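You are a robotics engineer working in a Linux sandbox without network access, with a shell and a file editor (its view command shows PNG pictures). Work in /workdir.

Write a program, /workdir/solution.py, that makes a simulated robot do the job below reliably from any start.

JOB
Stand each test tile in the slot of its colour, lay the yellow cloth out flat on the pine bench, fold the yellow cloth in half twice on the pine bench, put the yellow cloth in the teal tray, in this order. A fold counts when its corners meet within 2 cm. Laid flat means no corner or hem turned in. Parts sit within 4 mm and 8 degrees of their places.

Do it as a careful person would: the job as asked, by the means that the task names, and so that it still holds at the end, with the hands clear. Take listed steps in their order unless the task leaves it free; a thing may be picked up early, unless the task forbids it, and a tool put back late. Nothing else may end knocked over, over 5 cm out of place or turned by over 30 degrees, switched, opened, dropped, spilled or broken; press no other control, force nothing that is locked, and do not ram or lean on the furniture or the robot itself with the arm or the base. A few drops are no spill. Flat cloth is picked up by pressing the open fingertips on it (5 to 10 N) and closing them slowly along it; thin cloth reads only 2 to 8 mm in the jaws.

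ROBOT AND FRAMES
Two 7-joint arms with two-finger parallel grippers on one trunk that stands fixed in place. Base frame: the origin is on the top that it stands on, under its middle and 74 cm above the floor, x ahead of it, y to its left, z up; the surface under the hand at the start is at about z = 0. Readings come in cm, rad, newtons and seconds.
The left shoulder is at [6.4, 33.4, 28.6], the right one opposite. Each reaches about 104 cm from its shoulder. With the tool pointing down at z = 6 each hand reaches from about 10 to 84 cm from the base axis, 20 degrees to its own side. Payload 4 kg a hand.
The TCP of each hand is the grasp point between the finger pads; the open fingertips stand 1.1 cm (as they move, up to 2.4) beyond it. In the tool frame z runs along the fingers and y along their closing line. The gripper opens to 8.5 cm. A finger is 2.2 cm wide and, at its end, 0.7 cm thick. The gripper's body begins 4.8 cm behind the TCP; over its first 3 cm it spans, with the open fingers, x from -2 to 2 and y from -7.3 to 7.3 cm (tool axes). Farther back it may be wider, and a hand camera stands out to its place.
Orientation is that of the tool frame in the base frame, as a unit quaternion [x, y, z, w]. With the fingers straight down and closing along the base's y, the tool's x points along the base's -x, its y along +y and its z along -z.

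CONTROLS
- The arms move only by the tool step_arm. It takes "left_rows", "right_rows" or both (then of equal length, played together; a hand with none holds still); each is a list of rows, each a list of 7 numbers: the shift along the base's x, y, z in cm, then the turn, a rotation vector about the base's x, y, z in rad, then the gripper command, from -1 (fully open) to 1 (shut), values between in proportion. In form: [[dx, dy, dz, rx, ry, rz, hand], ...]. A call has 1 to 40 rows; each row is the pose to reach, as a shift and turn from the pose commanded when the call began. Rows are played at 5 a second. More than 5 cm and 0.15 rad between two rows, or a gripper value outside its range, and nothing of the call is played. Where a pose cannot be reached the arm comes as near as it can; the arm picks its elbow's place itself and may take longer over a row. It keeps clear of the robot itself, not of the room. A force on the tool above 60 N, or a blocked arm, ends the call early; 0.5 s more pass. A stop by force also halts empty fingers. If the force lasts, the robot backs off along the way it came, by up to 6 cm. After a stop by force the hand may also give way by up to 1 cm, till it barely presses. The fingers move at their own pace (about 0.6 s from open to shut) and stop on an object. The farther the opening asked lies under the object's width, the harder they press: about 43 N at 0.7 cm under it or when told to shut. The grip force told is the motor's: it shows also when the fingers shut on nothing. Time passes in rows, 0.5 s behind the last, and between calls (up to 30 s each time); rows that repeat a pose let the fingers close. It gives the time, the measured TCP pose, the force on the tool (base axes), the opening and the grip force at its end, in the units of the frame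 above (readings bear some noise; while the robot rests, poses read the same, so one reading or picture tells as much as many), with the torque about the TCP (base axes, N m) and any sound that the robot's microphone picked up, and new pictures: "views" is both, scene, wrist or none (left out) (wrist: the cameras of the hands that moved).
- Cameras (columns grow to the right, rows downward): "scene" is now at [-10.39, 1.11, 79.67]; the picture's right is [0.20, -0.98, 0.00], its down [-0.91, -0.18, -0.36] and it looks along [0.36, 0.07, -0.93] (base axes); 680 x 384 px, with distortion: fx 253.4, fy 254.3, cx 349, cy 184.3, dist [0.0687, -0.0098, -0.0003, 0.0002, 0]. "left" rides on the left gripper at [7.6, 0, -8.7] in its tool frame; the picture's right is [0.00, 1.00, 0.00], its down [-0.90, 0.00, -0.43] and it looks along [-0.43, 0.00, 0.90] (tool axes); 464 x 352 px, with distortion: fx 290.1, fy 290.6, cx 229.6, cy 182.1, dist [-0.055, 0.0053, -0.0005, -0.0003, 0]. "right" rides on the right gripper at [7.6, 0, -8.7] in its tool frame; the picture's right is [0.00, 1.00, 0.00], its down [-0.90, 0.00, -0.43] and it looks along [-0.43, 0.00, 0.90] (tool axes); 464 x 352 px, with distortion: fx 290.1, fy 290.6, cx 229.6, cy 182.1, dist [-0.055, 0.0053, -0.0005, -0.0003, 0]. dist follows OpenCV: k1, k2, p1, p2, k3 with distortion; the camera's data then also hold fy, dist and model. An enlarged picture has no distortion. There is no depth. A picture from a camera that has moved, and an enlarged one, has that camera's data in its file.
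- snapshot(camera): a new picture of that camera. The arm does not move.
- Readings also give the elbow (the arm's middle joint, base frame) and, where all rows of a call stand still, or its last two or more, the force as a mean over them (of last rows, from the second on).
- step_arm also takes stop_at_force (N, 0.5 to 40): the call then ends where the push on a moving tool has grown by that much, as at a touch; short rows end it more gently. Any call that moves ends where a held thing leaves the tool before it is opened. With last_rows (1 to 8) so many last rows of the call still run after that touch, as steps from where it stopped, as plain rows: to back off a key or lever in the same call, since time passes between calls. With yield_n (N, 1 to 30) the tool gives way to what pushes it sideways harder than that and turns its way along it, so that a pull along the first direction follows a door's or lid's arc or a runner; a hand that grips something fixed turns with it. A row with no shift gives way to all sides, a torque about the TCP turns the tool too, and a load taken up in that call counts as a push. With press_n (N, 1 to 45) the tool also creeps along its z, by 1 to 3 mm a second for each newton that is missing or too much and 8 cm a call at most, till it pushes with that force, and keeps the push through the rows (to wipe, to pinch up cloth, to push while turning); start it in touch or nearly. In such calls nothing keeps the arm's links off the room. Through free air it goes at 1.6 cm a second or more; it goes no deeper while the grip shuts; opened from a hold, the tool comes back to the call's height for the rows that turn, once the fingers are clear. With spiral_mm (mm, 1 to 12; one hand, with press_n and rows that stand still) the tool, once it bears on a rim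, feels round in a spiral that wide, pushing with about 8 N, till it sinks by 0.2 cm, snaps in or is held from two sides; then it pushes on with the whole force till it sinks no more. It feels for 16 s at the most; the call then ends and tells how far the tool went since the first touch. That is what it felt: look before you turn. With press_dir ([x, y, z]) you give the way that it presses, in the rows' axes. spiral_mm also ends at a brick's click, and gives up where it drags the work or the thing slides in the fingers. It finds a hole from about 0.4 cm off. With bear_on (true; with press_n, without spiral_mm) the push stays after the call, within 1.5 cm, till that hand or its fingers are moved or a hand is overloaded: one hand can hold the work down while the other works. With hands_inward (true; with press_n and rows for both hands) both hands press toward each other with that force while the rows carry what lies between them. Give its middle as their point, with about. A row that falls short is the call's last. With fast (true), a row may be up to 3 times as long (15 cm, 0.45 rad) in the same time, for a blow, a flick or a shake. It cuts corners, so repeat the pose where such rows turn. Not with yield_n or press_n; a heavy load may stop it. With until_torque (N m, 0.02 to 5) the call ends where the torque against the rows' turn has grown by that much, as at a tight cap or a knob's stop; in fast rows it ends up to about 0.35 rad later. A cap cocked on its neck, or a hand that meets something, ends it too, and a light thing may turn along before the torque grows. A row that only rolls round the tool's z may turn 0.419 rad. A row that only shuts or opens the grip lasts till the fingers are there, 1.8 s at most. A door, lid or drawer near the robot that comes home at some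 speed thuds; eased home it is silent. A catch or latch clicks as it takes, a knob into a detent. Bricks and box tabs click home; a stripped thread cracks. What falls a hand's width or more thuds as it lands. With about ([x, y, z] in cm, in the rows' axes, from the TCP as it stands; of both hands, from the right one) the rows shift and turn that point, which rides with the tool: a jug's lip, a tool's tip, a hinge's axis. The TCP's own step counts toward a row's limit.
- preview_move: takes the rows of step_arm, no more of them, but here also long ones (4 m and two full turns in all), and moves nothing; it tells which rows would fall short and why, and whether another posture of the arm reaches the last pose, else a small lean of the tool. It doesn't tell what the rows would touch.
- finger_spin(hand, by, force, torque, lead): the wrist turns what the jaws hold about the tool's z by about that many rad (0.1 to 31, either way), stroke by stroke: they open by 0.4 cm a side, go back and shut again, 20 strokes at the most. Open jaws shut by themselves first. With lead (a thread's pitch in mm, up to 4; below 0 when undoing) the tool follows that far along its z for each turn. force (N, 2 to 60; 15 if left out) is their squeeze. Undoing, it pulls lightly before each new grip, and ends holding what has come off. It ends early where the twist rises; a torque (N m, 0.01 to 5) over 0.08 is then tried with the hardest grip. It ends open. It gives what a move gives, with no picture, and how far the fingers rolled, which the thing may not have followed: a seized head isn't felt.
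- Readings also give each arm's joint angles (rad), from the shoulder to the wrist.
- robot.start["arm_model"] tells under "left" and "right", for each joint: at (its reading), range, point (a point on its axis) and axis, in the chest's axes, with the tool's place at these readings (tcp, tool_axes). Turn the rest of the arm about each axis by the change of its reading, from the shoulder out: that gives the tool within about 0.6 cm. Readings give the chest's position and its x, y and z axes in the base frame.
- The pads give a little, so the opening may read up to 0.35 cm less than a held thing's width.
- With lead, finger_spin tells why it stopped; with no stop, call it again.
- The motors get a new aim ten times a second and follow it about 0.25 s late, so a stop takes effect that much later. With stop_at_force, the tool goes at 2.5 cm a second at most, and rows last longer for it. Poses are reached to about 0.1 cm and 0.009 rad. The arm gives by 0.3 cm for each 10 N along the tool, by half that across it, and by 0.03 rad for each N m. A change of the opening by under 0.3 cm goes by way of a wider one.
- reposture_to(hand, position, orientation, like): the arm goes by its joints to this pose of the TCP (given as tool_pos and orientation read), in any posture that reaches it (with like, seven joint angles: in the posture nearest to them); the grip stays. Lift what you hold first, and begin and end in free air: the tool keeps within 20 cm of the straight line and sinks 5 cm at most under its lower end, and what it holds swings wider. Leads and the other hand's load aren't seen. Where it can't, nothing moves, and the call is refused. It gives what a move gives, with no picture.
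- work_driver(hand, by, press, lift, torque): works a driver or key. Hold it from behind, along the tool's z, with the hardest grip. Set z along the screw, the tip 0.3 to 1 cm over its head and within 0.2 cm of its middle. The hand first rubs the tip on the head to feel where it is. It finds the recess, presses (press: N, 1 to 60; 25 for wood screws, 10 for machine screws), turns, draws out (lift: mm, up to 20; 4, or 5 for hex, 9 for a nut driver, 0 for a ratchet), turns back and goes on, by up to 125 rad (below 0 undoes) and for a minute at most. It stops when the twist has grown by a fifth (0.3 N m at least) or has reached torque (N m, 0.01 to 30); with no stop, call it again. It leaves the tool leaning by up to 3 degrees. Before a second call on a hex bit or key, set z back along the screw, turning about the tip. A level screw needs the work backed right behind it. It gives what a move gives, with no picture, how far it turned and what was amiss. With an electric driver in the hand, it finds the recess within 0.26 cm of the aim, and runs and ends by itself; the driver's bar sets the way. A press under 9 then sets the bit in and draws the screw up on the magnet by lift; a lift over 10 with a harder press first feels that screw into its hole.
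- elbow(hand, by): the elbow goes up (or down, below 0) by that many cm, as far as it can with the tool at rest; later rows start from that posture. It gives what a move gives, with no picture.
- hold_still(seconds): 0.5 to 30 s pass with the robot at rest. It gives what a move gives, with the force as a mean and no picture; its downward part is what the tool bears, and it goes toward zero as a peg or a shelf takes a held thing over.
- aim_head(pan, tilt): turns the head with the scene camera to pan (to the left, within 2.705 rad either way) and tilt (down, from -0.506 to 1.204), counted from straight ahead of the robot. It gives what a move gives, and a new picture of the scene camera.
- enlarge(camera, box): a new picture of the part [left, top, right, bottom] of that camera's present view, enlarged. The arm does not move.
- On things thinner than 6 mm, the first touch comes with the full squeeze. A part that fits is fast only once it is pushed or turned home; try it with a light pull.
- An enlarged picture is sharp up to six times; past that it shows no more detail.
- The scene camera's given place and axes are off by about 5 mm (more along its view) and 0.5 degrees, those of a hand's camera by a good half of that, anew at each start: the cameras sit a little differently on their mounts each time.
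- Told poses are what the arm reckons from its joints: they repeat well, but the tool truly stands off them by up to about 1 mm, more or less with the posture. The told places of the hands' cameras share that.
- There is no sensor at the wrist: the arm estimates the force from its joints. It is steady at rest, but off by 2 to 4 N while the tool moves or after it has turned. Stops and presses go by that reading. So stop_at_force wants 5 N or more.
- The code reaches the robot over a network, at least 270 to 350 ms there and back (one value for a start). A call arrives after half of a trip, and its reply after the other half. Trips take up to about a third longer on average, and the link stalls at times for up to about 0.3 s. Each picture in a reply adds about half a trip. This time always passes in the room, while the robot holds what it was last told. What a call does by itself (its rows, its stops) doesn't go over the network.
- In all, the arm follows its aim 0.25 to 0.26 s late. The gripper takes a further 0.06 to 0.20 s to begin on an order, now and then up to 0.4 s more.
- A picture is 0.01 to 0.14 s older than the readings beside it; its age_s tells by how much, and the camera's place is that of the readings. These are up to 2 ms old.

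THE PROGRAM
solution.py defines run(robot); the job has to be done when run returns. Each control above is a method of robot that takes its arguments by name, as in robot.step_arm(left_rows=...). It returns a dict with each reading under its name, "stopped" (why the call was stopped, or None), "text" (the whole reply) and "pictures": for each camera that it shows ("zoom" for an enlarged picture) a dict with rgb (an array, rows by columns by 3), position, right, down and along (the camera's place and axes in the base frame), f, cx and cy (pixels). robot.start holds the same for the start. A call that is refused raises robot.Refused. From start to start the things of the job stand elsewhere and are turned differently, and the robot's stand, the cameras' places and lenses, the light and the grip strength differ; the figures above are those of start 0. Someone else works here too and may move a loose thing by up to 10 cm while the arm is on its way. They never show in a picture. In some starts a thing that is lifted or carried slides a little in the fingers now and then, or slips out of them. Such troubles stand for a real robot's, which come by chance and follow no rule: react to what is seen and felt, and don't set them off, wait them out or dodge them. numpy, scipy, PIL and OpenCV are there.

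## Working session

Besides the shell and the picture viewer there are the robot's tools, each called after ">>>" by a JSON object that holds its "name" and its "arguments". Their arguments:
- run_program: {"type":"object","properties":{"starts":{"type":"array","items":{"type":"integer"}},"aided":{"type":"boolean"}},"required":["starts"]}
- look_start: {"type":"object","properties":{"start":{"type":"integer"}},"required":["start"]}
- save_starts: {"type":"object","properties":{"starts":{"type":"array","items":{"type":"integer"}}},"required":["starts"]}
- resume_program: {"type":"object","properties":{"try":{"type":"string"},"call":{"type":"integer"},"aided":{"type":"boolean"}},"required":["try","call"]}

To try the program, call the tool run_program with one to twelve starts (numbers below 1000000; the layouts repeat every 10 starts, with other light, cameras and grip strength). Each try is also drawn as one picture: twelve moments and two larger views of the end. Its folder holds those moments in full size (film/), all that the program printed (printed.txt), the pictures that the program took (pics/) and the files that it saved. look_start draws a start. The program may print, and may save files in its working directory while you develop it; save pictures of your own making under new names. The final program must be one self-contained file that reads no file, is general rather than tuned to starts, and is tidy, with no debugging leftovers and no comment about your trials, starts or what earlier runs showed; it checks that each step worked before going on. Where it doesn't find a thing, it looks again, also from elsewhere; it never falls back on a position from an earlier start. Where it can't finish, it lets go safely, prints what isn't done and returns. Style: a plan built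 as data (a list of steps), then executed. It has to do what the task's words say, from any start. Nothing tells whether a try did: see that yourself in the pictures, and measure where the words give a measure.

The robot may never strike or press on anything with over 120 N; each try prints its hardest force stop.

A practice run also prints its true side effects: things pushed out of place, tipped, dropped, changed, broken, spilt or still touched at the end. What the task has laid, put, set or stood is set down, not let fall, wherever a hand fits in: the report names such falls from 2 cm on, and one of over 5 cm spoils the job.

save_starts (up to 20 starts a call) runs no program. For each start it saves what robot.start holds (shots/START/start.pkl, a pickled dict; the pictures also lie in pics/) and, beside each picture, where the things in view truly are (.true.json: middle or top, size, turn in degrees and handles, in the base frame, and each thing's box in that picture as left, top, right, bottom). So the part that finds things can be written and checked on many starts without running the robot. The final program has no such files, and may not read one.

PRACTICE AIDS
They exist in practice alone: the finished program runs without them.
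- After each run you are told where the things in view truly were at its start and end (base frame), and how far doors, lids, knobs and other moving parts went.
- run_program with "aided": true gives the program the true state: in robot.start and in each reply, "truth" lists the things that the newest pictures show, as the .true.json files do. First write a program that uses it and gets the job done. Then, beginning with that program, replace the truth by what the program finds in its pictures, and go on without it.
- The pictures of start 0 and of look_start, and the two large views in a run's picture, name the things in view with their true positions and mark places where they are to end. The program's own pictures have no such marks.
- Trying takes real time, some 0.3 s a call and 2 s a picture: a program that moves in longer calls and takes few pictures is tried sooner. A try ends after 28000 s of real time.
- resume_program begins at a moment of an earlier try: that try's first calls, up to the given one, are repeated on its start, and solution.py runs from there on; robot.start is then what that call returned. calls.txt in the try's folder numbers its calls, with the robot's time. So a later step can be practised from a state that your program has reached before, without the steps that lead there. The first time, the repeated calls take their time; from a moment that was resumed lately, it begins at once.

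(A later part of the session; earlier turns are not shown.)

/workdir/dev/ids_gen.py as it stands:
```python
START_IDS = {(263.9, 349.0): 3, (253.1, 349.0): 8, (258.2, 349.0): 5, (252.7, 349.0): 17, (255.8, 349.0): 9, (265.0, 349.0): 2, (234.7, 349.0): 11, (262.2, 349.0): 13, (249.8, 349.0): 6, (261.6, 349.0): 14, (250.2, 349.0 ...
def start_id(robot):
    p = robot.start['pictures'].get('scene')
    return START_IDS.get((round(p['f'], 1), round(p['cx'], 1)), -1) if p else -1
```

```bash
cd /workdir; cat src/60_cloth.py dev/x1.py dev/hooks.py dev/build.sh
```

```text
# ---------------------------------------------------------------- spreading the cloth

HEM_GAP, HEM_INSET, HEM_DEPTH, RELEASE_Z = 3.4, 1.7, 2.3, 2.5
SPAN = SIDE - 2 * HEM_INSET - 0.3


def holds(rig, hands):
    return all(rig.gap(hand) > 0.1 for hand in hands)


def pinch(job, grips, force=7, steps=4):
    """Press the open fingertips on the cloth, close them along it and raise the ridge a little."""
    rig = job.rig
    low = {hand: altered(p, z=p[2] + 0.7 - tip_shortfall(p[6]) + length(p[4:6])) for hand, p in grips.items()}
    if rig.move(low, step=2.5):
        shares = np.r_[np.ones(6), np.linspace(1, 0, steps + 1)]
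        rig.play({hand: [altered(p, gap=p[6] * share) for share in shares] for hand, p in low.items()}, press_n=force)
        rig.move({hand: [altered(rig.aim[hand], z=rig.aim[hand][2] + rise, gap=0) for rise in (0.05, 0.1, 0.15, 0.6, 2)]
                  for hand in grips})
        if holds(rig, grips):
            return True
    job.let_go(grips)
    return False


def carry(rig, stations, step=4.0, **options):
    """Move the holding hands through stations, each a pose for every one of them."""
    return rig.move({hand: [eased(hand, station[hand]) for station in stations] for hand in stations[0]},
                    step=step, despite_loss=True, **options)


def release(rig, hands, way):
    """Open the fingers while they move on, so that the held ridge drops forward."""
    now = {hand: rig.aim[hand] for hand in hands}
    rig.move({hand: [altered(p, xy=p[:2] + way * on, z=p[2] + up, gap=4.5)
                     for on, up in ((0.1, 0), (0.4, 0), (0.8, 0.1), (1.5, 0.5), (2.5, 5))] for hand, p in now.items()})


def grip_options(hand, xy, along, gap, lean=(0, 0)):
    """Poses that close across the direction along, as (cost, pose); they may lean along it only."""
    options = []
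    for half_turns in range(-2, 4):
        p = pose(xy, 0, heading(along) + half_turns * PI, lean, gap)
        if abs(p[3] - easy_yaw(hand, xy)) < PI:
            p = eased(hand, p, along, 0.4)
            options.append((strain(hand, p) + 2 * length(p[4:6]), p))
    return options


def footing(cloth, spot, closing, gap):
    """The place nearest to the spot at which both fingertips stand on the cloth, or None."""
    shifts = np.array(sorted(itertools.product(np.arange(-2.4, 2.5, 0.2), repeat=2), key=length))
    tips = [closing * side * gap / 2 + across(closing) * end * 0.6 for side in (1, -1) for end in (1, -1)]
    good = np.all([cloth.depth(spot + shifts + tip) > 0.55 for tip in tips], 0)
    return spot + shifts[good.argmax()] if good.any() else None


def plan_hem(job, cloth, start, end):
    """The best way to hold a hem with both hands: (cost, grips, yaws to lay it with, way along x)."""
    holds_at = []
    for mark, along, inward in ((start, start.forward, across(start.forward)), (end, end.backward, -across(end.backward))):
        holds_at.append((footing(cloth, mark.at + HEM_INSET * along + HEM_DEPTH * inward, inward, HEM_GAP), along))
    if any(spot is None for spot, _ in holds_at):
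        return None
    plans, splay = [], np.interp(length(holds_at[0][0] - holds_at[1][0]), [9, 14], [0.22, 0])
    for way in (1, -1):
        turn = wrap(way * PI / 2 - heading(end.at - start.at))
        if abs(turn) > 1.9:
            continue
        choices = [grip_options(hand, spot, along, HEM_GAP, -along * splay)
                   for hand, (spot, along) in zip(HANDS, holds_at[::-way])]
        for pair in itertools.product(*choices):
            grips, yaws = dict(zip(HANDS, (p for _, p in pair))), {}
            cost = sum(cost for cost, _ in pair) + 0.3 * abs(turn) + 2 * max(0, 0.5 - hand_clearance(*grips.values()))
            ends = []
            for side, hand in zip((1, -1), HANDS):
                yaws[hand] = grips[hand][3] + turn + wrap(PI / 2 - grips[hand][3] - turn, PI)
                ends.append(pose(job.place + [0, side * length(holds_at[0][0] - holds_at[1][0]) / 2], 0, yaws[hand]))
                cost += strain(hand, eased(hand, ends[-1])) + 0.1 * abs(grips[hand][3] - job.rig.aim[hand][3])
            plans.append((cost + max(0, -hand_clearance(*ends)), grips, yaws, way))
    return min(plans, key=lambda plan: plan[0], default=None)


def lay_by_hem(job, grips, yaws, way):
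    """Lift the held hem, draw it taut and lay the cloth down by dragging it along x."""
    rig, (x, y) = job.rig, job.place
    held = {hand: rig.aim[hand].copy() for hand in HANDS}
    chord, centre = held['left'][:2] - held['right'][:2], (held['left'][:2] + held['right'][:2]) / 2
    span = length(chord)

    def station(on, z, lean):
        splay = np.interp(span, [9, 14], [0.22, 0])
        return {hand: pose((x + way * on, y + side * span / 2), z, yaws[hand], (way * lean, side * splay))
                for side, hand in zip((1, -1), HANDS)}

    hang, stations = station(-10, 29, 0.3), [{hand: altered(p, z=10) for hand, p in held.items()}]
    for share in (1 / 3, 2 / 3, 1):
        half = toward(heading(chord) + share * wrap(PI / 2 - heading(chord))) * span / 2
        middle = centre + share * (np.array([x - way * 10, y]) - centre)
        stations.append({hand: altered(held[hand] + share * (hang[hand] - held[hand]), middle + side * half, 17 + 12 * share)
                         for side, hand in zip((1, -1), HANDS)})
    carry(rig, stations)
    if span < SPAN - 0.5 and holds(rig, HANDS):
        span = SPAN
        if not carry(rig, [station(-10, 29, 0.3)], step=0.5, stop_at_force=6):
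            span = abs(rig.aim['left'][1] - rig.aim['right'][1]) - 0.8
    reach = SIDE / 2 - HEM_DEPTH - HEM_GAP / 2
    carry(rig, [station(-17, 27.5, 0.45), station(-15, 22, 0.45), station(-7, 14, 0.35), station(3, 6, 0.15),
                station(reach - 3, RELEASE_Z + 0.3, 0), station(reach, RELEASE_Z, 0)], step=2.2)
    release(rig, HANDS, np.array([way, 0]))
    return [rig.aim[hand][:2] for hand in HANDS]


def plan_heap(job, cloth, attempt):
    """A one-handed grip: well inside the heap, and on every other attempt at its best corner."""
    corners = sorted(corners_of(cloth), key=lambda corner: -corner.trueness)
    if attempt % 2 and corners:
        spot = corners[0].at + 3.5 * unit(corners[0].forward + corners[0].backward)
    else:
        spot = cloth.origin + np.array(np.unravel_index(cloth.depths.argmax(), cloth.depths.shape))[::-1] * cloth.CELL
    plans = []
    for hand, angle in itertools.product(HANDS, np.arange(4) * PI / 4):
        place = footing(cloth, spot, across(toward(angle)), 4.0)
        for cost, p in grip_options(hand, place, toward(angle), 4.0) if place is not None else []:
            plans.append((cost + length(place - spot) + 0.5 * abs(p[3] - easy_yaw(hand, job.place)), {hand: p}))
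    if not plans:
        raise Trouble('there is no place on the cloth for the fingertips')
    return min(plans, key=lambda plan: plan[0])[1]


def lay_by_point(job, hand):
    """Let the cloth hang from one hand and drag it toward the robot, so that corners trail."""
    rig, (x, y) = job.rig, job.place
    held = rig.aim[hand].copy()
    path = [(-5, 30, 0.0), (8, 38, 0.3), (15, 38, 0.4), (11, 29, 0.4), (3, 18, 0.3), (-7, 7, 0.1), (-18, RELEASE_Z, 0)]
    stations = [{hand: pose((x + on, y), z, held[3], (-lean, 0))} for on, z, lean in path]
    carry(rig, [{hand: altered(held, z=18)}] + stations[:3])
    carry(rig, stations[3:], step=2.8)
    release(rig, [hand], np.array([-1, 0]))
    return [rig.aim[hand][:2]]


def lies_flat(cloth, slack=0.0):
    corner, side = misfit(cloth)
    return np.abs(cloth.rectangle()[2] - SIDE).max() < 0.9 + slack and corner < 1.1 + slack and side < 0.9 + slack


def spread_cloth(job):
    job.creases, doubtful, heaves = [], [], 0
    for attempt in range(MAXTRY):
        cloth = job.find('cloth')
        if lies_flat(cloth, 0.05 * attempt):
            return cloth
        plans = [(plan[0] - 4 * merit, *plan[1:]) for merit, start, end in hems_of(cloth, doubtful)[:5]
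                 if merit > (0.5 if doubtful else 1.1) and (plan := plan_hem(job, cloth, start, end)) and plan[0] < 6]
        if plans:
            _, grips, yaws, way = min(plans, key=lambda plan: plan[0])
        else:
            grips, heaves = plan_heap(job, cloth, heaves), heaves + 1
        if not job.hover(grips, cloth, 1.2 if cloth.area > 0.6 * SIDE ** 2 else 3.0):
            continue
        if pinch(job, grips):
            doubtful = lay_by_hem(job, grips, yaws, way) if plans else lay_by_point(job, *grips)
            job.last_seen['cloth'] = job.place
        else:
            doubtful += [grip[:2] for grip in grips.values()]
    raise Trouble('the cloth does not come to lie flat')


# ---------------------------------------------------------------- folding and stowing

FOLD2_GAP, FOLD2_FORCE, FOLD2_STEPS, FOLD2_INSET = 7.0, 10, 6, 2.4


def lay_by_crease(rig, hands, way, drop, shift, floor=0.0):
    """Lift a held crease until the cloth hangs, then drag it down to end shifted from the grip."""
    held = {hand: rig.aim[hand].copy() for hand in hands}

    def station(on, z):
        return {hand: altered(p, xy=p[:2] + shift + way * on, z=floor + z) for hand, p in held.items()}

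    back = -drop - 3
    carry(rig, [{hand: altered(p, z=drop * 0.7) for hand, p in held.items()},
                {hand: altered(p, z=drop + floor + 4) for hand, p in held.items()}, station(back, drop + 4)], step=2.5, hold=2)
    carry(rig, [station(back + 0.5, drop + 1.5), station(back + drop * 0.45, drop * 0.65),
                station(back + drop * 0.85, drop * 0.28), station(0, 1.0)], step=1.5)
    kept = holds(rig, hands)
    release(rig, hands, way)
    return kept


def first_crease(cloth):
    """Grips at the middles of the near and the far hem, and the way to lay the fold."""
    middle, axis, sizes = cloth.rectangle()
    grips = {hand: eased(hand, pose(middle + side * axis * (sizes[0] / 2 - 1.9), 0, heading(axis) + PI, gap=4.5), axis, 0.3)
             for side, hand in zip((-1, 1), HANDS)}
    return grips, across(axis), 7, 4


def second_crease(cloth):
    """Grips across the strip; the hand at its open side stands upright to gather both layers."""
    middle, axis, sizes = cloth.rectangle()
    side, half = across(axis), sizes[1] / 2
    grips = {'left': pose(middle + side * (half - 1.8), 0, heading(axis) + 1.5 * PI, side * 0.35, FOLD2_GAP),
             'right': pose(middle - side * (half - FOLD2_INSET), 0, heading(axis) + 0.5 * PI, gap=FOLD2_GAP)}
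    return grips, axis, FOLD2_FORCE, FOLD2_STEPS


def has_shape(cloth, sizes):
    spare = cloth.rectangle()[2] - sizes
    return spare.max() < 1.3 and spare.min() > -2.2 and misfit(cloth)[0] < 2.6


def fold_once(job, cloth, crease, before, after):
    """Fold the cloth by lifting its middle line; give it as it then lies, or None if it is askew."""
    for _ in range(4):
        if not has_shape(cloth, before):
            return None
        grips, way, force, steps = crease(cloth)
        if job.hover(grips, cloth, 1.0) and pinch(job, grips, force, steps):
            gap = grips['right'][6]
            shift = job.place - cloth.middle + way * (SIDE / 4 - gap / 2)
            kept = lay_by_crease(job.rig, HANDS, way, SIDE / 2 - gap / 2, shift)
            job.last_seen['cloth'] = job.place
            cloth = job.find('cloth')
            return cloth if kept and has_shape(cloth, after) else None
        cloth = job.find('cloth')
    return None


def stow(job, cloth, variant):
    rig = job.rig
    tray = job.find('tray'); goal, taxis, _ = tray.rectangle()
    middle, u2, sizes = cloth.rectangle(); u1 = across(u2); d = unit(u1 + u2)
    spot, way, gap, force = {0: (middle, u2, 8.0, 10), 1: (middle, across(d), 8.0, 10), 2: (middle + sizes[0] / 2 * u2 + sizes[1] / 2 * u1 - 4.3 * d, d, 4.0, 8),
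                      3: (middle + (sizes[0] / 2 - 4.3) * u2, u2, 7.0, 10), 4: (middle + (sizes[1] / 2 - 4.3) * u1, u1, 7.0, 10), 5: (middle, u1, 6.0, 12)}[variant]
    grip = min(grip_options('right', spot, across(way), gap), key=lambda o: o[0] + 0.3 * abs(o[1][3] - PI))[1]
    job.hover({'right': grip}, cloth, 1.0)
    if not pinch(job, {'right': grip}, force, 6): return
    if variant in (0, 1, 5):
        held = rig.aim['right'].copy(); end = altered(held, xy=goal + held[:2] - middle)
        carry(rig, [{'right': p} for p in (altered(held, z=9), altered(end, z=9))], step=2.5, views='wrist')
        carry(rig, [{'right': altered(end, z=1.2)}], step=1.5)
        rig.play({'right': [altered(rig.aim['right'], gap=g) for g in [0] * 5 + list(np.linspace(1, gap, 6))]}, press_n=6)
        job.let_go(['right'], gap)
    else:
        drop = {2: 13.3, 3: 6.2, 4: 6.2}[variant]
        lay_by_crease(rig, ['right'], way, drop, goal - middle - way * (gap / 2 - 0.7), TRAY_FLOOR_Z)
    job.last_seen['cloth'] = goal
    job.find('cloth')

def run(robot):
    global RELEASE_Z, FOLD2_GAP, FOLD2_FORCE, FOLD2_STEPS, FOLD2_INSET
    n = start_id(robot) % 12
    RELEASE_Z = [1.2, 2.5, 4.0][n % 3]
    FOLD2_GAP, FOLD2_FORCE, FOLD2_STEPS, FOLD2_INSET = [(7, 10, 6, 2.4), (7, 16, 6, 2.4), (5.5, 12, 5, 2.4), (8, 14, 4, 2.0)][n // 3]
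    log('variant', n, RELEASE_Z, FOLD2_GAP, FOLD2_FORCE, n % 6)
    job = Job(robot)
    try:
        find_rest(job)
        for colour in TILE_COLOURS: place_tile(job, colour)
    except Exception as e:
        log(_tb.format_exc()); print('tiles:', repr(e)); job.let_go(['right'])
    try:
        make_room(job); log('place', job.place)
        cloth = spread_cloth(job); print('flat', job.k, job.rig.state['t'], cloth_text())
        globals()['has_shape'] = lambda *a: True
        cloth = fold_once(job, cloth, first_crease, [SIDE, SIDE], [SIDE, SIDE / 2]); print('fold1', cloth_text())
        cloth = fold_once(job, cloth, second_crease, [SIDE, SIDE / 2], [SIDE / 2, SIDE / 2]); print('fold2', FOLD2_GAP, FOLD2_FORCE, cloth_text())
        stow(job, cloth, n % 6); print('stow', n % 6, cloth_text())
        return_tray(job)
    except Exception as e:
        log(_tb.format_exc()); print('cloth:', repr(e))
MAXTRY = 7
# ---- dev hooks
import json as _json, traceback as _tb, time as _time
_LOG = open('log.txt', 'w')
def log(*a):
    print(*a, file=_LOG, flush=True)
_TRUTH = {}
def true_corners():
    t = _TRUTH.get('yellow cloth'); return np.array(t['own_corners']) if t else None
def cloth_text():
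    t = _TRUTH.get('yellow cloth')
    if not t: return ''
    c = np.array(t['own_corners']); d = lambda i, j: np.linalg.norm(c[i] - c[j])
    return 'open %.2f sides %s diag %.1f %.1f z %s' % (t['lies_open'], [round(float(d(i, (i + 1) % 4)), 1) for i in range(4)], d(0, 2), d(1, 3), c[:, 2].tolist())
_call = Rig.call
def _logged(self, control, **k):
    r = _call(self, control, **k); self.n = getattr(self, 'n', 0) + 1
    for t in r.get('truth') or []:
        old = _TRUTH.get(t['name']); _TRUTH[t['name']] = t
        if old and 'centre' in t and t['name'] != 'yellow cloth' and (length(np.subtract(t['centre'], old['centre'])) > 0.15 or t.get('tilt') != old.get('tilt')):
            log('      moved', t['name'], old['centre'], '->', t['centre'], t.get('yaw'), t.get('tilt'))
    who = [f.name for f in _tb.extract_stack() if f.name not in ('_logged', 'play', 'move', 'travel', 'wrapper', '<module>', '<lambda>')][-2:]
    c = true_corners()
    log('#%d %.1f' % (self.n, self.state['t']), '/'.join(who), *['%s%s g%.2f F%.0f' % (h[0], self.measured(h)[:6].round(1).tolist(), self.gap(h), self.state[h + '_wrist_force'][2]) for h in HANDS if h + '_rows' in k],
        c.tolist() if c is not None and who[-1] in ('pinch', 'carry', 'release', 'stow', 'look') else '', 'STOP ' + r['stopped'][:110] if r.get('stopped') else '')
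    if 'short' in (r.get('text') or '') or 'spiral_mm' in k: log('      TEXT', [l for l in r['text'].split('\n') if 'short' in l or ':' not in l[:26]])
    return r
Rig.call = _logged
_find = Job.find
def _found(self, thing, yaws=None):
    p = _find(self, thing, yaws); r = p.rectangle()
    if thing == 'cloth':
        self.k = getattr(self, 'k', 0) + 1
        cv2.imwrite('c%02d.png' % self.k, draw_patch(p.picture, p, true=true_corners(), half=22))
        log('== cloth', self.k, 't', self.rig.state['t'], r[0].round(1), r[2].round(1), 'misfit', np.round(misfit(p), 1), cloth_text())
    else: log('== tray', r[0].round(2), round(np.degrees(heading(r[1])), 1), r[2].round(1), _TRUTH.get('teal tray', {}).get('centre'), _TRUTH.get('teal tray', {}).get('yaw'))
    return p
Job.find = _found
def _spy(name, show):
    f = globals()[name]
    def wrapper(*a, **k):
        t0 = _time.process_time(); r = f(*a, **k); log('   >', name, show(r, *a), '(%.1fs)' % (_time.process_time() - t0)); return r
    globals()[name] = wrapper
_spy('tile_in', lambda t, p, c, *a: (c, t and (t.middle.round(2).tolist(), round(float(np.degrees(t.angle % PI)), 1), t.top), [_TRUTH.get(c + ' test tile', {}).get(k) for k in ('centre', 'yaw', 'tilt')]))
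_spy('rest_in', lambda r, *a: (r and (r[0].middle.round(2).tolist(), round(float(np.degrees(r[0].angle)), 1), len(r[1])), [_TRUTH.get('curing rest', {}).get(k) for k in ('centre', 'yaw')]))
_spy('camera_error', lambda r, *a: r if r is None else r.round(4).tolist())
_spy('rest_unmoved', lambda r, *a: r)
_un = Patch.unmoved
def _unm(self, p, slack):
    r = _un(self, p, slack)
    if not r: log('   > MOVED?', self.colour)
    return r
Patch.unmoved = _unm
#!/bin/bash
# dev/build.sh extra...   (no args: the final program)
cd /workdir
if [ $# = 0 ]; then cat src/*.py > solution.py; else cat src/*.py dev/ids_gen.py dev/draw.py dev/hooks.py "$@" > solution.py; fi
python3 -m py_compile solution.py && python3 -m pyflakes solution.py 2>/dev/null | head
```

```bash
cd /workdir; head -c 7000 runs/016_start0/log.txt; echo; grep -h TEXT runs/016_start0/log.txt | head -3 | cut -c1-600
```

```text
variant 0 1.2 7 10 0
#1 3.2 find_rest/look l[42.5, 11.8, 22.0, 1.0, 0.0, -0.0] g4.03 F-1 r[46.1, -70.2, 29.1, 0.0, 0.3, 0.0] g8.52 F1 [[25.1, -12.3, 1.4], [36.3, -14.5, 0.9], [19.9, -20.1, 0.1], [12.4, -9.5, 0.1]] 
   > rest_in (([38.57, -63.89], 8.9, 8), [[38.8, -63.7, 2.3], 99.0]) (0.1s)
#2 8.9 find_rest/look l[42.5, 17.4, 22.0, 1.1, 0.0, -0.0] g4.03 F-1 r[34.8, -64.7, 23.9, 2.8, -0.2, 0.0] g8.52 F6 [[25.1, -12.3, 1.4], [36.3, -14.5, 0.9], [19.9, -20.1, 0.1], [12.4, -9.5, 0.1]] 
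#3 10.9 find_rest/look l[42.5, 18.1, 22.0, 1.1, 0.0, -0.0] g4.03 F-1 r[33.2, -63.9, 23.2, 3.1, -0.3, 0.0] g8.52 F4 [[25.1, -12.3, 1.4], [36.3, -14.5, 0.9], [19.9, -20.1, 0.1], [12.4, -9.5, 0.1]] 
   > rest_in (([39.0, -63.78], 8.9, 8), [[38.8, -63.7, 2.3], 99.0]) (0.0s)
#4 15.6 find_rest/look l[42.5, 18.2, 22.0, 1.1, 0.0, -0.0] g4.03 F-2 r[39.0, -58.7, 16.2, 1.6, -0.0, 0.3] g8.52 F3 [[25.1, -12.3, 1.4], [36.3, -14.5, 0.9], [19.9, -20.1, 0.1], [12.4, -9.5, 0.1]] 
   > rest_in (([38.86, -63.97], 9.0, 8), [[38.8, -63.7, 2.3], 99.0]) (0.0s)
   > camera_error [0.0157, -0.0093, 0.0795, 0.0054, -0.001, -0.0017] (0.1s)
   > rest_in (([38.81, -63.82], 8.9, 8), [[38.8, -63.7, 2.3], 99.0]) (0.0s)
#5 18.5 survey_tile/look r[37.9, -58.2, 31.2, 1.7, -0.0, 0.3] g8.52 F4 [[25.1, -12.3, 1.4], [36.3, -14.5, 0.9], [19.9, -20.1, 0.1], [12.4, -9.5, 0.1]] 
   > rest_unmoved True (0.1s)
   > tile_in ('green', ([38.14, -77.31], 99.4, 6.9), [[38.0, -77.0, 3.9], 99.0, 0]) (0.6s)
#6 21.9 place_tile/pick_tile r[38.1, -77.4, 11.9, 1.7, 0.0, 0.0] g8.52 F4  
   > tile_in ('green', ([38.02, -77.21], 98.5, 6.9), [[38.0, -77.0, 3.9], 99.0, 0]) (0.2s)
#7 24.0 place_tile/pick_tile r[38.0, -77.2, 7.9, 1.7, 0.0, 0.0] g3.43 F5  
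#8 25.8 place_tile/pick_tile r[38.0, -77.2, 4.3, 1.7, -0.0, 0.0] g3.43 F5  
      moved green test tile [38.0, -77.0, 3.9] -> [37.9, -77.0, 3.9] 99.0 1
#9 27.4 place_tile/pick_tile r[38.0, -77.2, 4.3, 1.7, -0.0, 0.0] g1.61 F5  
      moved green test tile [37.9, -77.0, 3.9] -> [45.6, -62.6, 10.7] 99.0 0
#10 31.3 place_tile/seat_tile r[45.7, -62.7, 11.1, 1.7, -0.0, 0.0] g1.61 F3  
   > rest_unmoved True (0.0s)
      moved green test tile [45.6, -62.6, 10.7] -> [45.5, -62.6, 7.4] 99.0 0
#11 33.0 place_tile/seat_tile r[45.6, -62.8, 7.8, 1.7, -0.0, 0.0] g1.61 F2  
      moved green test tile [45.5, -62.6, 7.4] -> [45.6, -62.6, 5.1] 99.0 0
#12 35.4 seat_tile/lower_tile r[45.7, -62.8, 5.5, 1.7, -0.0, 0.0] g1.61 F1  STOP stopped in row 7 (right hand): the force on the tool changed by as much as was asked; the commanded pose now l
      moved curing rest [38.8, -63.7, 2.3] -> [39.3, -63.7, 2.3] 98.0 0
      moved green test tile [45.6, -62.6, 5.1] -> [46.1, -62.9, 5.1] 99.0 0
#13 52.8 place_tile/seat_tile r[46.2, -63.1, 5.5, 1.7, -0.0, 0.0] g1.61 F6  
      TEXT ["right joints allow a turn about the tool's z of: [3.142, -4.712]", 'the right tool went since the first touch: [0.49, -0.33, 0.0]']
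#14 54.2 seat_tile/lower_tile r[46.1, -63.1, 5.5, 1.7, -0.0, 0.0] g1.61 F0  STOP stopped in row 3 (right hand): the force on the tool changed by as much as was asked; the commanded pose now l
      moved curing rest [39.2, -63.7, 2.3] -> [39.0, -63.9, 2.3] 98.0 0
      moved green test tile [46.0, -62.9, 5.1] -> [37.8, -77.1, 5.1] 98.0 0
#15 57.8 place_tile/seat_tile r[37.9, -77.3, 5.5, 1.7, 0.0, 0.0] g1.61 F1  
      moved green test tile [37.8, -77.1, 5.1] -> [37.8, -77.1, 3.9] 98.0 0
#16 59.2 seat_tile/lower_tile r[37.9, -77.3, 4.3, 1.7, 0.0, 0.0] g1.61 F4  
#17 61.7 seat_tile/let_go r[37.9, -77.2, 10.0, 1.7, 0.0, 0.0] g3.41 F-2  
#18 64.3 survey_tile/look r[37.5, -65.3, 25.1, 1.7, -0.0, 0.3] g8.52 F-2 [[25.1, -12.3, 1.4], [36.3, -14.5, 0.9], [19.9, -20.1, 0.1], [12.4, -9.5, 0.1]] 
   > rest_unmoved True (0.0s)
   > tile_in ('green', ([8.0, -65.63], 70.7, 6.9), [[37.8, -77.1, 3.9], 98.0, 0]) (1.2s)
      moved curing leaflet [3.8, -61.2, 13.3] -> [0.5, -61.3, 13.3] 91.0 0
#19 68.5 place_tile/pick_tile r[7.9, -65.7, 11.9, 1.2, 0.0, -0.0] g8.52 F-1  
   > tile_in ('green', None, [[37.8, -77.1, 3.9], 98.0, 0]) (0.3s)
#20 72.2 survey_tile/look r[37.5, -65.3, 25.1, 1.7, -0.0, 0.3] g8.52 F-1 [[25.1, -12.3, 1.4], [36.3, -14.5, 0.9], [19.9, -20.1, 0.1], [12.4, -9.5, 0.1]] 
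   > rest_unmoved True (0.0s)
   > tile_in ('green', ([37.83, -77.21], 99.3, 6.9), [[37.8, -77.1, 3.9], 98.0, 0]) (0.3s)
#21 75.0 place_tile/pick_tile r[37.7, -77.3, 11.8, 1.7, 0.0, -0.0] g8.52 F-3  
   > tile_in ('green', ([37.79, -77.29], 98.1, 6.9), [[37.8, -77.1, 3.9], 98.0, 0]) (0.1s)
#22 77.1 place_tile/pick_tile r[37.7, -77.4, 7.8, 1.7, 0.0, -0.0] g3.36 F-2  
#23 78.9 place_tile/pick_tile r[37.6, -77.3, 4.2, 1.7, 0.0, -0.0] g3.36 F-1  
      moved green test tile [37.8, -77.1, 3.9] -> [37.5, -77.1, 3.9] 98.0 1
#24 80.5 place_tile/pick_tile r[37.6, -77.3, 4.3, 1.7, 0.0, -0.0] g1.61 F-1  
      moved green test tile [37.5, -77.1, 3.9] -> [45.4, -62.7, 10.7] 99.0 1
#25 84.3 place_tile/seat_tile r[45.5, -62.8, 11.0, 1.7, 0.0, -0.0] g1.61 F-2  
   > rest_unmoved True (0.0s)
      moved green test tile [45.4, -62.7, 10.7] -> [45.3, -62.7, 7.4] 99.0 1
#26 86.0 place_tile/seat_tile r[45.4, -62.8, 7.7, 1.7, 0.0, -0.0] g1.61 F-2  
      moved green test tile [45.3, -62.7, 7.4] -> [45.4, -62.7, 6.7] 99.0 1
#27 87.8 seat_tile/lower_tile r[45.5, -62.9, 7.0, 1.7, 0.0, -0.0] g1.61 F0  STOP stopped in row 4 (right hand): the force on the tool changed by as much as was asked; the commanded pose now l
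      moved curing rest [39.0, -63.9, 2.3] -> [39.5, -63.4, 2.3] 98.0 0
      moved green test tile [45.4, -62.7, 6.7] -> [45.2, -63.3, 6.7] 99.0 0
#28 105.3 place_tile/seat_tile r[45.3, -63.5, 7.0, 1.7, -0.0, -0.0] g1.61 F5  
      TEXT ["right joints allow a turn about the tool's z of: [3.142, -4.712]", 'the right tool went since the first touch: [-0.24, -0.59, 0.01]']
#29 106.6 seat_tile/lower_tile r[45.2, -63.4, 7.0, 1.7, -0.0, -0.0] g1.61 F2  STOP stopped in row 3 (right hand): the force on the tool changed by as much as was asked; the commanded pose now l
      moved green test tile [45.1, -63.3, 6.7] -> [37.7, -77.2, 5.1] 98.0 1
#30 110.1 place_tile/seat_tile r[37.8, -77.4, 5.5, 1.7, -0.0, 0.0] g1.61 F-1  
      moved green test tile [37.7, -77.2, 5.1] -> [37.7, -77.1, 3.9] 98.0 0
#31 111.5 seat_tile/lower_tile r[37.8, -77.3, 4.3, 1.7, 0.0, -0.0] g1.61 F4  
#32 114.0 seat_tile/let_go r[37.8, -77.3, 10.0, 1.7, -0.0, -0.0] g3.41 F1  
#33 116.6 survey_tile/look r[37.6, -65.3, 25.1, 1.7, -0.0, 0.3] g8.52 F0 [[25.1, -12.3, 1.4], [36.3, -14.5, 0.9], [19.9, -20.1, 0.1], [12.4, -9.5, 0.1]] 
   > rest_unmoved False (0.0s)
   > rest_in (([39.52, -63.5], 8.4, 8), [[39.5, -63.4, 2.3], 98.0]) (0.0s)
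   > tile_in ('green', ([37.69, -77.18], 99.0, 6.9), [[37.7, -77.1, 3.9], 98.0, 0]) (0.4s)
#34 119.5 place_tile/pick_tile r[37.7, -77.2, 11.9, 1.7, -0.0, 0.0] g8.52 F1  
   > tile_in ('green', ([37.66, -77.33], 97.9, 6.9), [[37.7, -77.1, 3.9], 98.0, 0]) (0.1s)
#35 121.7 place_tile/pick_tile r[37.7, -77.3, 7.9, 1.7, -0.0, 0.0] g3.43 F1  
#36 123.3 place_tile/pick_tile r[37.6, -77.4, 4.
      TEXT ["right joints allow a turn about the tool's z of: [3.142, -4.712]", 'the right tool went since the first touch: [0.49, -0.33, 0.0]']
      TEXT ["right joints allow a turn about the tool's z of: [3.142, -4.712]", 'the right tool went since the first touch: [-0.24, -0.59, 0.01]']
      TEXT ["right joints allow a turn about the tool's z of: [3.142, -4.712]", 'the right tool went since the first touch: [-0.21, -0.57, 0.01]']
```

```bash
cd /workdir; for i in 0 1 2 3 4 5 6 7 8 9 10 11; do echo "== $i"; grep -m1 -n "camera_error" runs/016_start$i/log.txt | cut -c1-120; grep -A1 -m1 "camera_error" runs/016_start$i/log.txt | tail -1| cut -c1-120;  grep -m2 "tile_in" runs/016_start$i/log.txt | tail -1 | cut -c1-120; grep -m1 -B3 "lower_tile" runs/016_start$i/log.txt | cut -c1-110; done; grep -m1 -h "stopped in row" runs/016_start0/calls.txt | cut -c1-600; head -20 runs/016_start0/calls.txt | cut -c1-300
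```

```text
== 0
9:   > camera_error [0.0157, -0.0093, 0.0795, 0.0054, -0.001, -0.0017] (0.1s)
   > rest_in (([38.81, -63.82], 8.9, 8), [[38.8, -63.7, 2.3], 99.0]) (0.0s)
   > tile_in ('green', ([38.02, -77.21], 98.5, 6.9), [[38.0, -77.0, 3.9], 99.0, 0]) (0.2s)
      moved green test tile [45.6, -62.6, 10.7] -> [45.5, -62.6, 7.4] 99.0 0
#11 33.0 place_tile/seat_tile r[45.6, -62.8, 7.8, 1.7, -0.0, 0.0] g1.61 F2  
      moved green test tile [45.5, -62.6, 7.4] -> [45.6, -62.6, 5.1] 99.0 0
#12 35.4 seat_tile/lower_tile r[45.7, -62.8, 5.5, 1.7, -0.0, 0.0] g1.61 F1  STOP stopped in row 7 (right hand)
== 1
9:   > camera_error [-0.0545, 0.2839, 0.3039, 0.0039, 0.002, -0.0008] (0.1s)
   > rest_in (([37.5, -77.31], 174.3, 8), [[37.5, -77.3, 2.3], 85.0]) (0.0s)
   > tile_in ('green', ([33.5, -89.96], 84.4, 6.9), [[33.5, -90.0, 3.9], 85.0, 0]) (0.2s)
      moved green test tile [44.4, -78.0, 10.7] -> [44.4, -78.0, 7.4] 84.0 0
#11 33.3 place_tile/seat_tile r[44.4, -78.0, 7.8, 1.5, -0.0, -0.0] g1.58 F-2  
      moved green test tile [44.4, -78.0, 7.4] -> [44.3, -78.0, 5.1] 84.0 0
#12 35.9 seat_tile/lower_tile r[44.3, -78.0, 5.5, 1.5, -0.0, -0.0] g1.58 F1  STOP stopped in row 7 (right hand
== 2
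9:   > camera_error [-0.1694, -0.0334, 0.0825, 0.0042, 0.0025, -0.0013] (0.1s)
   > rest_in (([41.4, -62.07], -7.9, 8), [[41.4, -61.9, 2.3], 82.0]) (0.0s)
   > tile_in ('green', ([36.7, -74.58], 82.3, 6.9), [[36.8, -74.4, 3.9], 82.0, 0]) (0.1s)
      moved green test tile [48.2, -62.8, 10.7] -> [48.2, -62.9, 7.4] 82.0 0
#11 32.6 place_tile/seat_tile r[48.2, -63.0, 7.8, 1.4, 0.0, 0.0] g1.60 F-1  
      moved green test tile [48.2, -62.9, 7.4] -> [48.3, -62.8, 5.1] 82.0 0
#12 35.1 seat_tile/lower_tile r[48.2, -63.0, 5.5, 1.4, 0.0, 0.0] g1.60 F1  STOP stopped in row 8 (right hand):
== 3
12:   > camera_error [0.1256, -0.0442, -0.0936, -0.0004, -0.0015, -0.0004] (0.1s)
   > rest_in (([42.06, -60.94], -2.2, 8), [[42.1, -60.9, 2.3], 88.0]) (0.0s)
   > tile_in ('green', ([38.75, -73.84], 88.1, 6.9), [[38.8, -73.8, 3.9], 88.0, 0]) (0.1s)
      moved green test tile [49.0, -61.2, 7.4] -> [49.0, -61.2, 5.1] 88.0 0
      moved folded blue shorts [34.7, 59.8, 0.8] -> [33.9, 59.5, 2.4] 91.0 0
      moved folded blue shorts [33.9, 59.5, 2.4] -> [34.7, 59.8, 0.8] 89.0 0
#12 34.7 seat_tile/lower_tile r[49.0, -61.2, 5.5, 1.5, 0.0, 0.0] g1.58 F-1  STOP stopped in row 8 (right hand)
== 4
14:   > camera_error [-0.0482, 0.1843, 0.1086, 0.0016, 0.0004, -0.0002] (0.1s)
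   > rest_in (([37.86, -75.73], 1.9, 8), [[37.9, -75.8, 2.3], 92.0]) (0.0s)
   > tile_in ('green', ([35.57, -88.86], 92.1, 6.9), [[35.6, -88.8, 3.9], 92.0, 0]) (0.1s)
      moved green test tile [44.8, -75.5, 7.4] -> [44.8, -75.5, 5.1] 92.0 0
      moved folded blue shorts [34.7, 44.8, 0.8] -> [33.9, 44.5, 2.4] 91.0 0
      moved folded blue shorts [33.9, 44.5, 2.4] -> [34.7, 44.8, 0.8] 89.0 0
#12 34.6 seat_tile/lower_tile r[44.8, -75.6, 5.5, 1.6, -0.0, 0.0] g1.60 F2  STOP stopped in row 7 (right hand)
== 5
9:   > camera_error [0.3985, 0.0512, 0.4585, 0.005, 0.0017, -0.007] (0.1s)
   > rest_in (([42.7, -63.43], 149.7, 8), [[42.7, -63.4, 2.3], 60.0]) (0.0s)
   > tile_in ('green', ([33.71, -73.3], 59.6, 6.9), [[33.7, -73.3, 3.9], 60.0, 0]) (0.1s)
      moved green test tile [48.7, -66.9, 10.7] -> [48.7, -66.9, 7.4] 60.0 0
#11 32.9 place_tile/seat_tile r[48.6, -66.9, 7.7, 1.0, 0.0, 0.0] g1.59 F-3  
      moved green test tile [48.7, -66.9, 7.4] -> [48.7, -66.9, 5.1] 60.0 0
#12 35.4 seat_tile/lower_tile r[48.7, -67.0, 5.5, 1.0, 0.0, 0.0] g1.59 F2  STOP stopped in row 8 (right hand):
== 6
12:   > camera_error [0.3578, -0.0266, 0.2463, -0.0005, 0.0058, -0.001] (0.1s)
   > rest_in (([41.88, -60.78], -2.1, 8), [[41.9, -60.8, 2.3], 88.0]) (0.0s)
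   > tile_in ('green', ([38.62, -73.67], 87.5, 6.9), [[38.6, -73.7, 3.9], 88.0, 0]) (0.1s)
      moved green test tile [48.7, -61.1, 7.4] -> [48.8, -61.1, 5.1] 88.0 0
      moved folded blue shorts [34.7, 59.8, 0.8] -> [33.9, 59.5, 2.4] 91.0 0
      moved folded blue shorts [33.9, 59.5, 2.4] -> [34.7, 59.8, 0.8] 89.0 0
#12 36.1 seat_tile/lower_tile r[48.8, -61.0, 5.5, 1.5, 0.0, -0.0] g1.61 F-1  STOP stopped in row 8 (right hand
== 7
9:   > camera_error [0.1008, 0.0476, 0.1102, 0.0035, 0.0022, -0.0003] (0.1s)
   > rest_in (([39.7, -63.79], 5.8, 8), [[39.8, -63.8, 2.3], 96.0]) (0.0s)
   > tile_in ('green', ([38.22, -77.07], 95.3, 6.9), [[38.4, -77.0, 3.9], 96.0, 0]) (0.2s)
      moved green test tile [46.6, -63.0, 10.7] -> [46.6, -63.0, 7.4] 96.0 1
#11 32.8 place_tile/seat_tile r[46.6, -63.1, 7.8, 1.7, -0.0, 0.0] g1.59 F-2  
      moved green test tile [46.6, -63.0, 7.4] -> [46.7, -63.0, 5.1] 96.0 0
#12 35.1 seat_tile/lower_tile r[46.6, -63.1, 5.6, 1.7, -0.0, 0.0] g1.59 F1  STOP stopped in row 7 (right hand)
== 8
9:   > camera_error [0.0677, -0.1454, -0.518, -0.002, -0.0038, -0.0002] (0.1s)
   > rest_in (([38.46, -76.96], 178.5, 8), [[38.5, -77.0, 2.3], 88.0]) (0.0s)
   > tile_in ('green', ([35.36, -89.9], 88.2, 6.9), [[35.4, -90.0, 3.9], 88.0, 0]) (0.4s)
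      moved green test tile [45.3, -77.2, 10.7] -> [45.3, -77.2, 7.4] 88.0 0
#11 32.6 place_tile/seat_tile r[45.3, -77.2, 7.7, 1.5, -0.0, 0.0] g1.59 F-1  
      moved green test tile [45.3, -77.2, 7.4] -> [45.3, -77.2, 5.1] 88.0 0
#12 35.0 seat_tile/lower_tile r[45.3, -77.1, 5.5, 1.5, -0.0, 0.0] g1.59 F2  STOP stopped in row 8 (right hand)
== 9
9:   > camera_error [0.1676, 0.174, 0.4592, -0.001, -0.0078, 0.0005] (0.1s)
   > rest_in (([38.6, -63.26], 173.6, 8), [[38.6, -63.2, 2.3], 84.0]) (0.0s)
   > tile_in ('green', ([34.37, -75.8], 83.5, 6.9), [[34.3, -75.8, 3.9], 84.0, 0]) (0.5s)
      moved green test tile [45.5, -64.0, 10.7] -> [45.5, -64.0, 7.4] 83.0 0
#11 32.6 place_tile/seat_tile r[45.5, -64.0, 7.8, 1.5, 0.0, -0.0] g1.60 F1  
      moved green test tile [45.5, -64.0, 7.4] -> [45.4, -64.1, 5.1] 83.0 0
#12 35.1 seat_tile/lower_tile r[45.4, -64.0, 5.5, 1.5, 0.0, -0.0] g1.60 F-1  STOP stopped in row 7 (right hand
== 10
9:   > camera_error [-0.1236, 0.4552, -0.4749, 0.0021, 0.0015, 0.0002] (0.1s)
   > rest_in (([38.87, -63.76], 8.5, 8), [[38.8, -63.7, 2.3], 99.0]) (0.0s)
   > tile_in ('green', ([38.12, -77.04], 98.3, 6.9), [[38.0, -77.0, 3.9], 99.0, 0]) (0.2s)
      moved green test tile [45.5, -62.8, 10.7] -> [45.5, -62.8, 7.4] 98.0 0
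#20 57.2 place_tile/seat_tile r[45.6, -62.8, 7.7, 1.7, -0.0, 0.0] g1.60 F-0  
      moved green test tile [45.5, -62.8, 7.4] -> [45.6, -62.8, 5.1] 98.0 0
#21 59.6 seat_tile/lower_tile r[45.6, -62.9, 5.5, 1.7, -0.0, 0.0] g1.60 F2  STOP stopped in row 7 (right hand)
== 11
9:   > camera_error [-0.0989, -0.0478, 0.1653, 0.0035, 0.0009, -0.0019] (0.1s)
   > rest_in (([37.49, -77.17], 174.7, 8), [[37.5, -77.3, 2.3], 85.0]) (0.0s)
   > tile_in ('green', ([33.44, -89.89], 84.9, 6.9), [[33.5, -90.0, 3.9], 85.0, 0]) (0.5s)
      moved green test tile [44.4, -77.9, 10.7] -> [44.4, -77.9, 7.3] 85.0 0
#11 32.9 place_tile/seat_tile r[44.4, -77.8, 7.8, 1.5, 0.0, -0.0] g1.58 F-4  
      moved green test tile [44.4, -77.9, 7.3] -> [44.3, -77.8, 5.1] 85.0 0
#12 35.4 seat_tile/lower_tile r[44.3, -77.7, 5.6, 1.5, 0.0, -0.0] g1.58 F1  STOP stopped in row 8 (right hand)
1 3.2 s step_arm
2 8.9 s step_arm
3 10.9 s step_arm
4 15.6 s step_arm
5 18.5 s step_arm
6 21.9 s step_arm
7 24.0 s step_arm
8 25.8 s step_arm
9 27.4 s step_arm
10 31.3 s step_arm
11 33.0 s step_arm
12 35.4 s step_arm
13 52.8 s step_arm
14 54.2 s step_arm
15 57.8 s step_arm
16 59.2 s step_arm
17 61.7 s step_arm
18 64.3 s step_arm
19 68.5 s step_arm
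20 72.2 s step_arm
```

```bash
cd /workdir; for i in 2 5 8; do echo "== $i"; grep -n -A14 -m1 "== tray" runs/016_start$i/log.txt | cut -c1-230; done
```

```text
== 2
146:== tray [ 45.48 -18.13] 0.0 [18.8 18.8] [45.5, -18.0, 1.3] 90.0
147-#73 226.3 slide_tray/hover l[42.5, 4.6, 22.0, 1.2, 0.0, 0.0] g3.99 F-2 r[45.5, -27.4, 10.5, 3.1, 0.0, 0.0] g3.34 F-0  
148-#74 228.2 make_room/slide_tray r[45.5, -27.5, 0.9, 3.1, 0.0, -0.0] g3.34 F0  
149-#75 230.0 make_room/slide_tray r[45.5, -27.5, 1.0, 3.1, 0.0, 0.0] g0.27 F0  
150-      moved teal tray [45.5, -18.1, 1.3] -> [45.5, -41.8, 1.3] 90.0 0
151-#76 233.0 make_room/slide_tray r[45.5, -51.2, 1.0, 3.1, 0.0, 0.0] g0.27 F0  
152-#77 235.3 slide_tray/let_go r[45.5, -51.1, 10.0, 3.1, 0.0, 0.0] g2.47 F-1  
153-place [ 40.5        -13.22002759]
154-#78 239.7 find/look l[42.5, 19.1, 22.0, 1.2, 0.0, 0.0] g3.99 F-2 r[24.0, -13.0, 41.1, 3.1, -0.3, 0.0] g8.51 F-1 [[29.8, -19.9, 1.7], [36.4, -32.8, 0.8], [20.2, -18.8, 0.1], [17.3, -10.3, 0.1]] 
155-== cloth 1 t 239.7 [ 27.4 -21.1] [ 9.3 28.4] misfit [4.5 3.5] open 0.28 sides [14.5, 21.4, 9.0, 15.8] diag 9.8 29.5 z [1.7, 0.8, 0.1, 0.1]
156-#79 244.1 spread_cloth/hover l[29.0, -22.9, 8.2, 2.4, -0.0, 0.0] g3.99 F-3 r[42.5, -55.0, 22.0, 3.1, -0.0, -0.0] g4.03 F0  
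157-#80 246.0 spread_cloth/pinch l[29.0, -22.9, 0.5, 2.4, -0.0, 0.0] g3.99 F-3 [[30.1, -19.8, 0.1], [36.4, -32.8, 0.8], [20.8, -19.7, 0.1], [17.5, -10.4, 0.1]] 
158-#81 250.6 spread_cloth/pinch l[29.3, -23.2, 0.6, 2.4, -0.0, 0.0] g0.23 F8 [[28.9, -20.7, 0.0], [36.4, -32.8, 0.8], [21.2, -23.3, 0.1], [18.5, -10.3, 0.1]] 
159-#82 252.4 spread_cloth/pinch l[29.0, -22.9, 1.9, 2.4, -0.0, 0.0] g0.19 F-2 [[28.4, -21.3, 0.7], [36.4, -32.7, 0.9], [21.5, -23.7, 0.4], [18.4, -10.2, 0.1]] 
160-      moved teal tray [45.5, -41.8, 1.3] -> [51.7, -18.2, 12.4] -17.0 62
== 5
138:== tray [ 45.4 -17.9] 0.0 [18.8 19. ] [45.5, -18.0, 1.3] 90.0
139-#69 195.8 slide_tray/hover l[42.5, 4.8, 22.0, 1.2, 0.0, 0.0] g4.03 F-1 r[45.4, -27.2, 10.5, 3.1, -0.0, 0.0] g3.45 F-3  
140-#70 197.9 make_room/slide_tray r[45.3, -27.1, 1.0, 3.1, 0.0, 0.0] g3.45 F-2  
141-      moved teal tray [45.5, -18.0, 1.3] -> [45.5, -17.8, 1.3] 90.0 0
142-#71 199.8 make_room/slide_tray r[45.4, -27.2, 1.0, 3.1, 0.0, 0.0] g0.29 F-3  
143-      moved teal tray [45.5, -17.8, 1.3] -> [45.5, -39.8, 1.3] 90.0 0
144-#72 202.9 make_room/slide_tray r[45.4, -49.2, 1.0, 3.1, 0.0, 0.0] g0.29 F-4  
145-#73 205.4 slide_tray/let_go r[45.4, -49.2, 10.0, 3.1, -0.0, 0.0] g2.49 F-2  
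146-place [ 40.5        -12.10821648]
147-#74 209.7 find/look l[42.5, 17.9, 22.0, 1.2, 0.0, 0.0] g4.03 F1 r[25.7, -9.9, 41.1, 2.4, -0.2, 0.2] g8.53 F-1 [[29.0, -18.4, 1.7], [36.4, -30.8, 0.9], [19.3, -18.2, 0.1], [15.9, -9.7, 0.1]] 
148-== cloth 1 t 209.7 [ 26.6 -19.5] [ 9.3 28.2] misfit [4.6 3.5] open 0.27 sides [14.5, 21.3, 9.2, 15.8] diag 9.8 29.4 z [1.7, 0.9, 0.1, 0.1]
149-#75 214.2 spread_cloth/hover l[28.7, -21.1, 8.2, 2.4, -0.0, 0.0] g4.03 F1 r[42.5, -53.1, 22.0, 2.4, 0.0, -0.0] g3.97 F-1  
150-#76 216.3 spread_cloth/pinch l[28.6, -21.2, 0.5, 2.4, -0.0, 0.0] g4.03 F1 [[29.3, -18.3, 0.1], [36.4, -30.8, 0.9], [20.1, -18.2, 0.1], [16.0, -9.7, 0.1]] 
151-#77 224.6 spread_cloth/pinch l[28.8, -21.3, 0.5, 2.4, -0.0, 0.0] g0.32 F7 [[28.6, -19.2, 0.1], [36.4, -30.8, 1.0], [20.7, -20.7, 0.1], [16.9, -9.9, 0.1]] 
152-#78 226.5 spread_cloth/pinch l[28.5, -21.2, 2.1, 2.4, -0.0, 0.0] g0.29 F-1 [[27.8, -19.3, 0.5], [36.4, -30.8, 1.0], [21.3, -21.6, 0.1], [16.9, -9.7, 0.1]] 
== 8
72:== tray [ 45.76 -34.16] 2.7 [18.7 18.8] [45.9, -34.2, 1.3] 93.0
73-#30 107.7 slide_tray/hover l[42.5, -11.5, 22.0, 0.9, 0.0, 0.0] g4.04 F0 r[46.2, -43.4, 10.4, 3.2, 0.0, 0.0] g3.35 F-1  
74-#31 109.7 make_room/slide_tray r[46.2, -43.4, 0.9, 3.2, 0.0, 0.0] g3.35 F-0  
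75-#32 111.5 make_room/slide_tray r[46.1, -43.4, 1.0, 3.2, 0.0, 0.0] g0.28 F-0  
76-      moved teal tray [45.9, -34.2, 1.3] -> [45.9, -58.4, 1.3] 93.0 0
77-#33 114.6 make_room/slide_tray r[46.2, -67.7, 1.0, 3.2, 0.0, 0.0] g0.28 F-2  
78-#34 117.0 slide_tray/let_go r[46.2, -67.7, 10.0, 3.2, 0.0, 0.0] g2.48 F-3  
79-place [ 40.5        -28.90979689]
80-#35 121.2 find/look l[42.5, 2.9, 22.0, 0.9, 0.0, 0.0] g4.04 F0 r[29.9, -35.1, 41.1, 4.7, -0.0, -0.3] g8.53 F-2 [[30.5, -36.6, 1.8], [36.3, -49.9, 1.3], [20.3, -36.2, 0.1], [20.0, -25.5, 0.1]] 
81-== cloth 1 t 121.2 [ 27.  -37.6] [10.7 27.5] misfit [6.8 5.1] open 0.28 sides [14.5, 21.1, 10.7, 15.4] diag 10.3 29.4 z [1.8, 1.3, 0.1, 0.1]
82-#36 125.4 spread_cloth/hover l[24.8, -30.7, 8.2, 2.4, -0.0, 0.0] g4.04 F-0 r[42.5, -62.6, 21.9, 4.1, 0.0, -0.0] g3.96 F-2  
83-#37 127.4 spread_cloth/pinch l[24.8, -30.7, 0.5, 2.4, -0.0, 0.0] g4.04 F1 [[30.5, -36.6, 1.7], [36.3, -49.8, 1.3], [19.9, -37.8, 0.4], [20.1, -25.5, 0.1]] 
84-#38 136.0 spread_cloth/pinch l[24.8, -30.9, 0.2, 2.4, 0.0, 0.0] g0.28 F8 [[30.5, -36.7, 1.8], [36.3, -49.8, 1.3], [19.2, -35.6, 0.7], [20.1, -25.9, 0.1]] 
85-#39 137.8 spread_cloth/pinch l[24.8, -30.6, 1.5, 2.4, 0.0, 0.0] g0.24 F-1 [[30.5, -36.6, 1.7], [36.3, -49.8, 1.3], [19.0, -34.5, 0.8], [20.9, -25.1, 0.1]] 
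86-      moved teal tray [45.9, -58.4, 1.3] -> [52.1, -44.0, 5.5] 21.0 26
```

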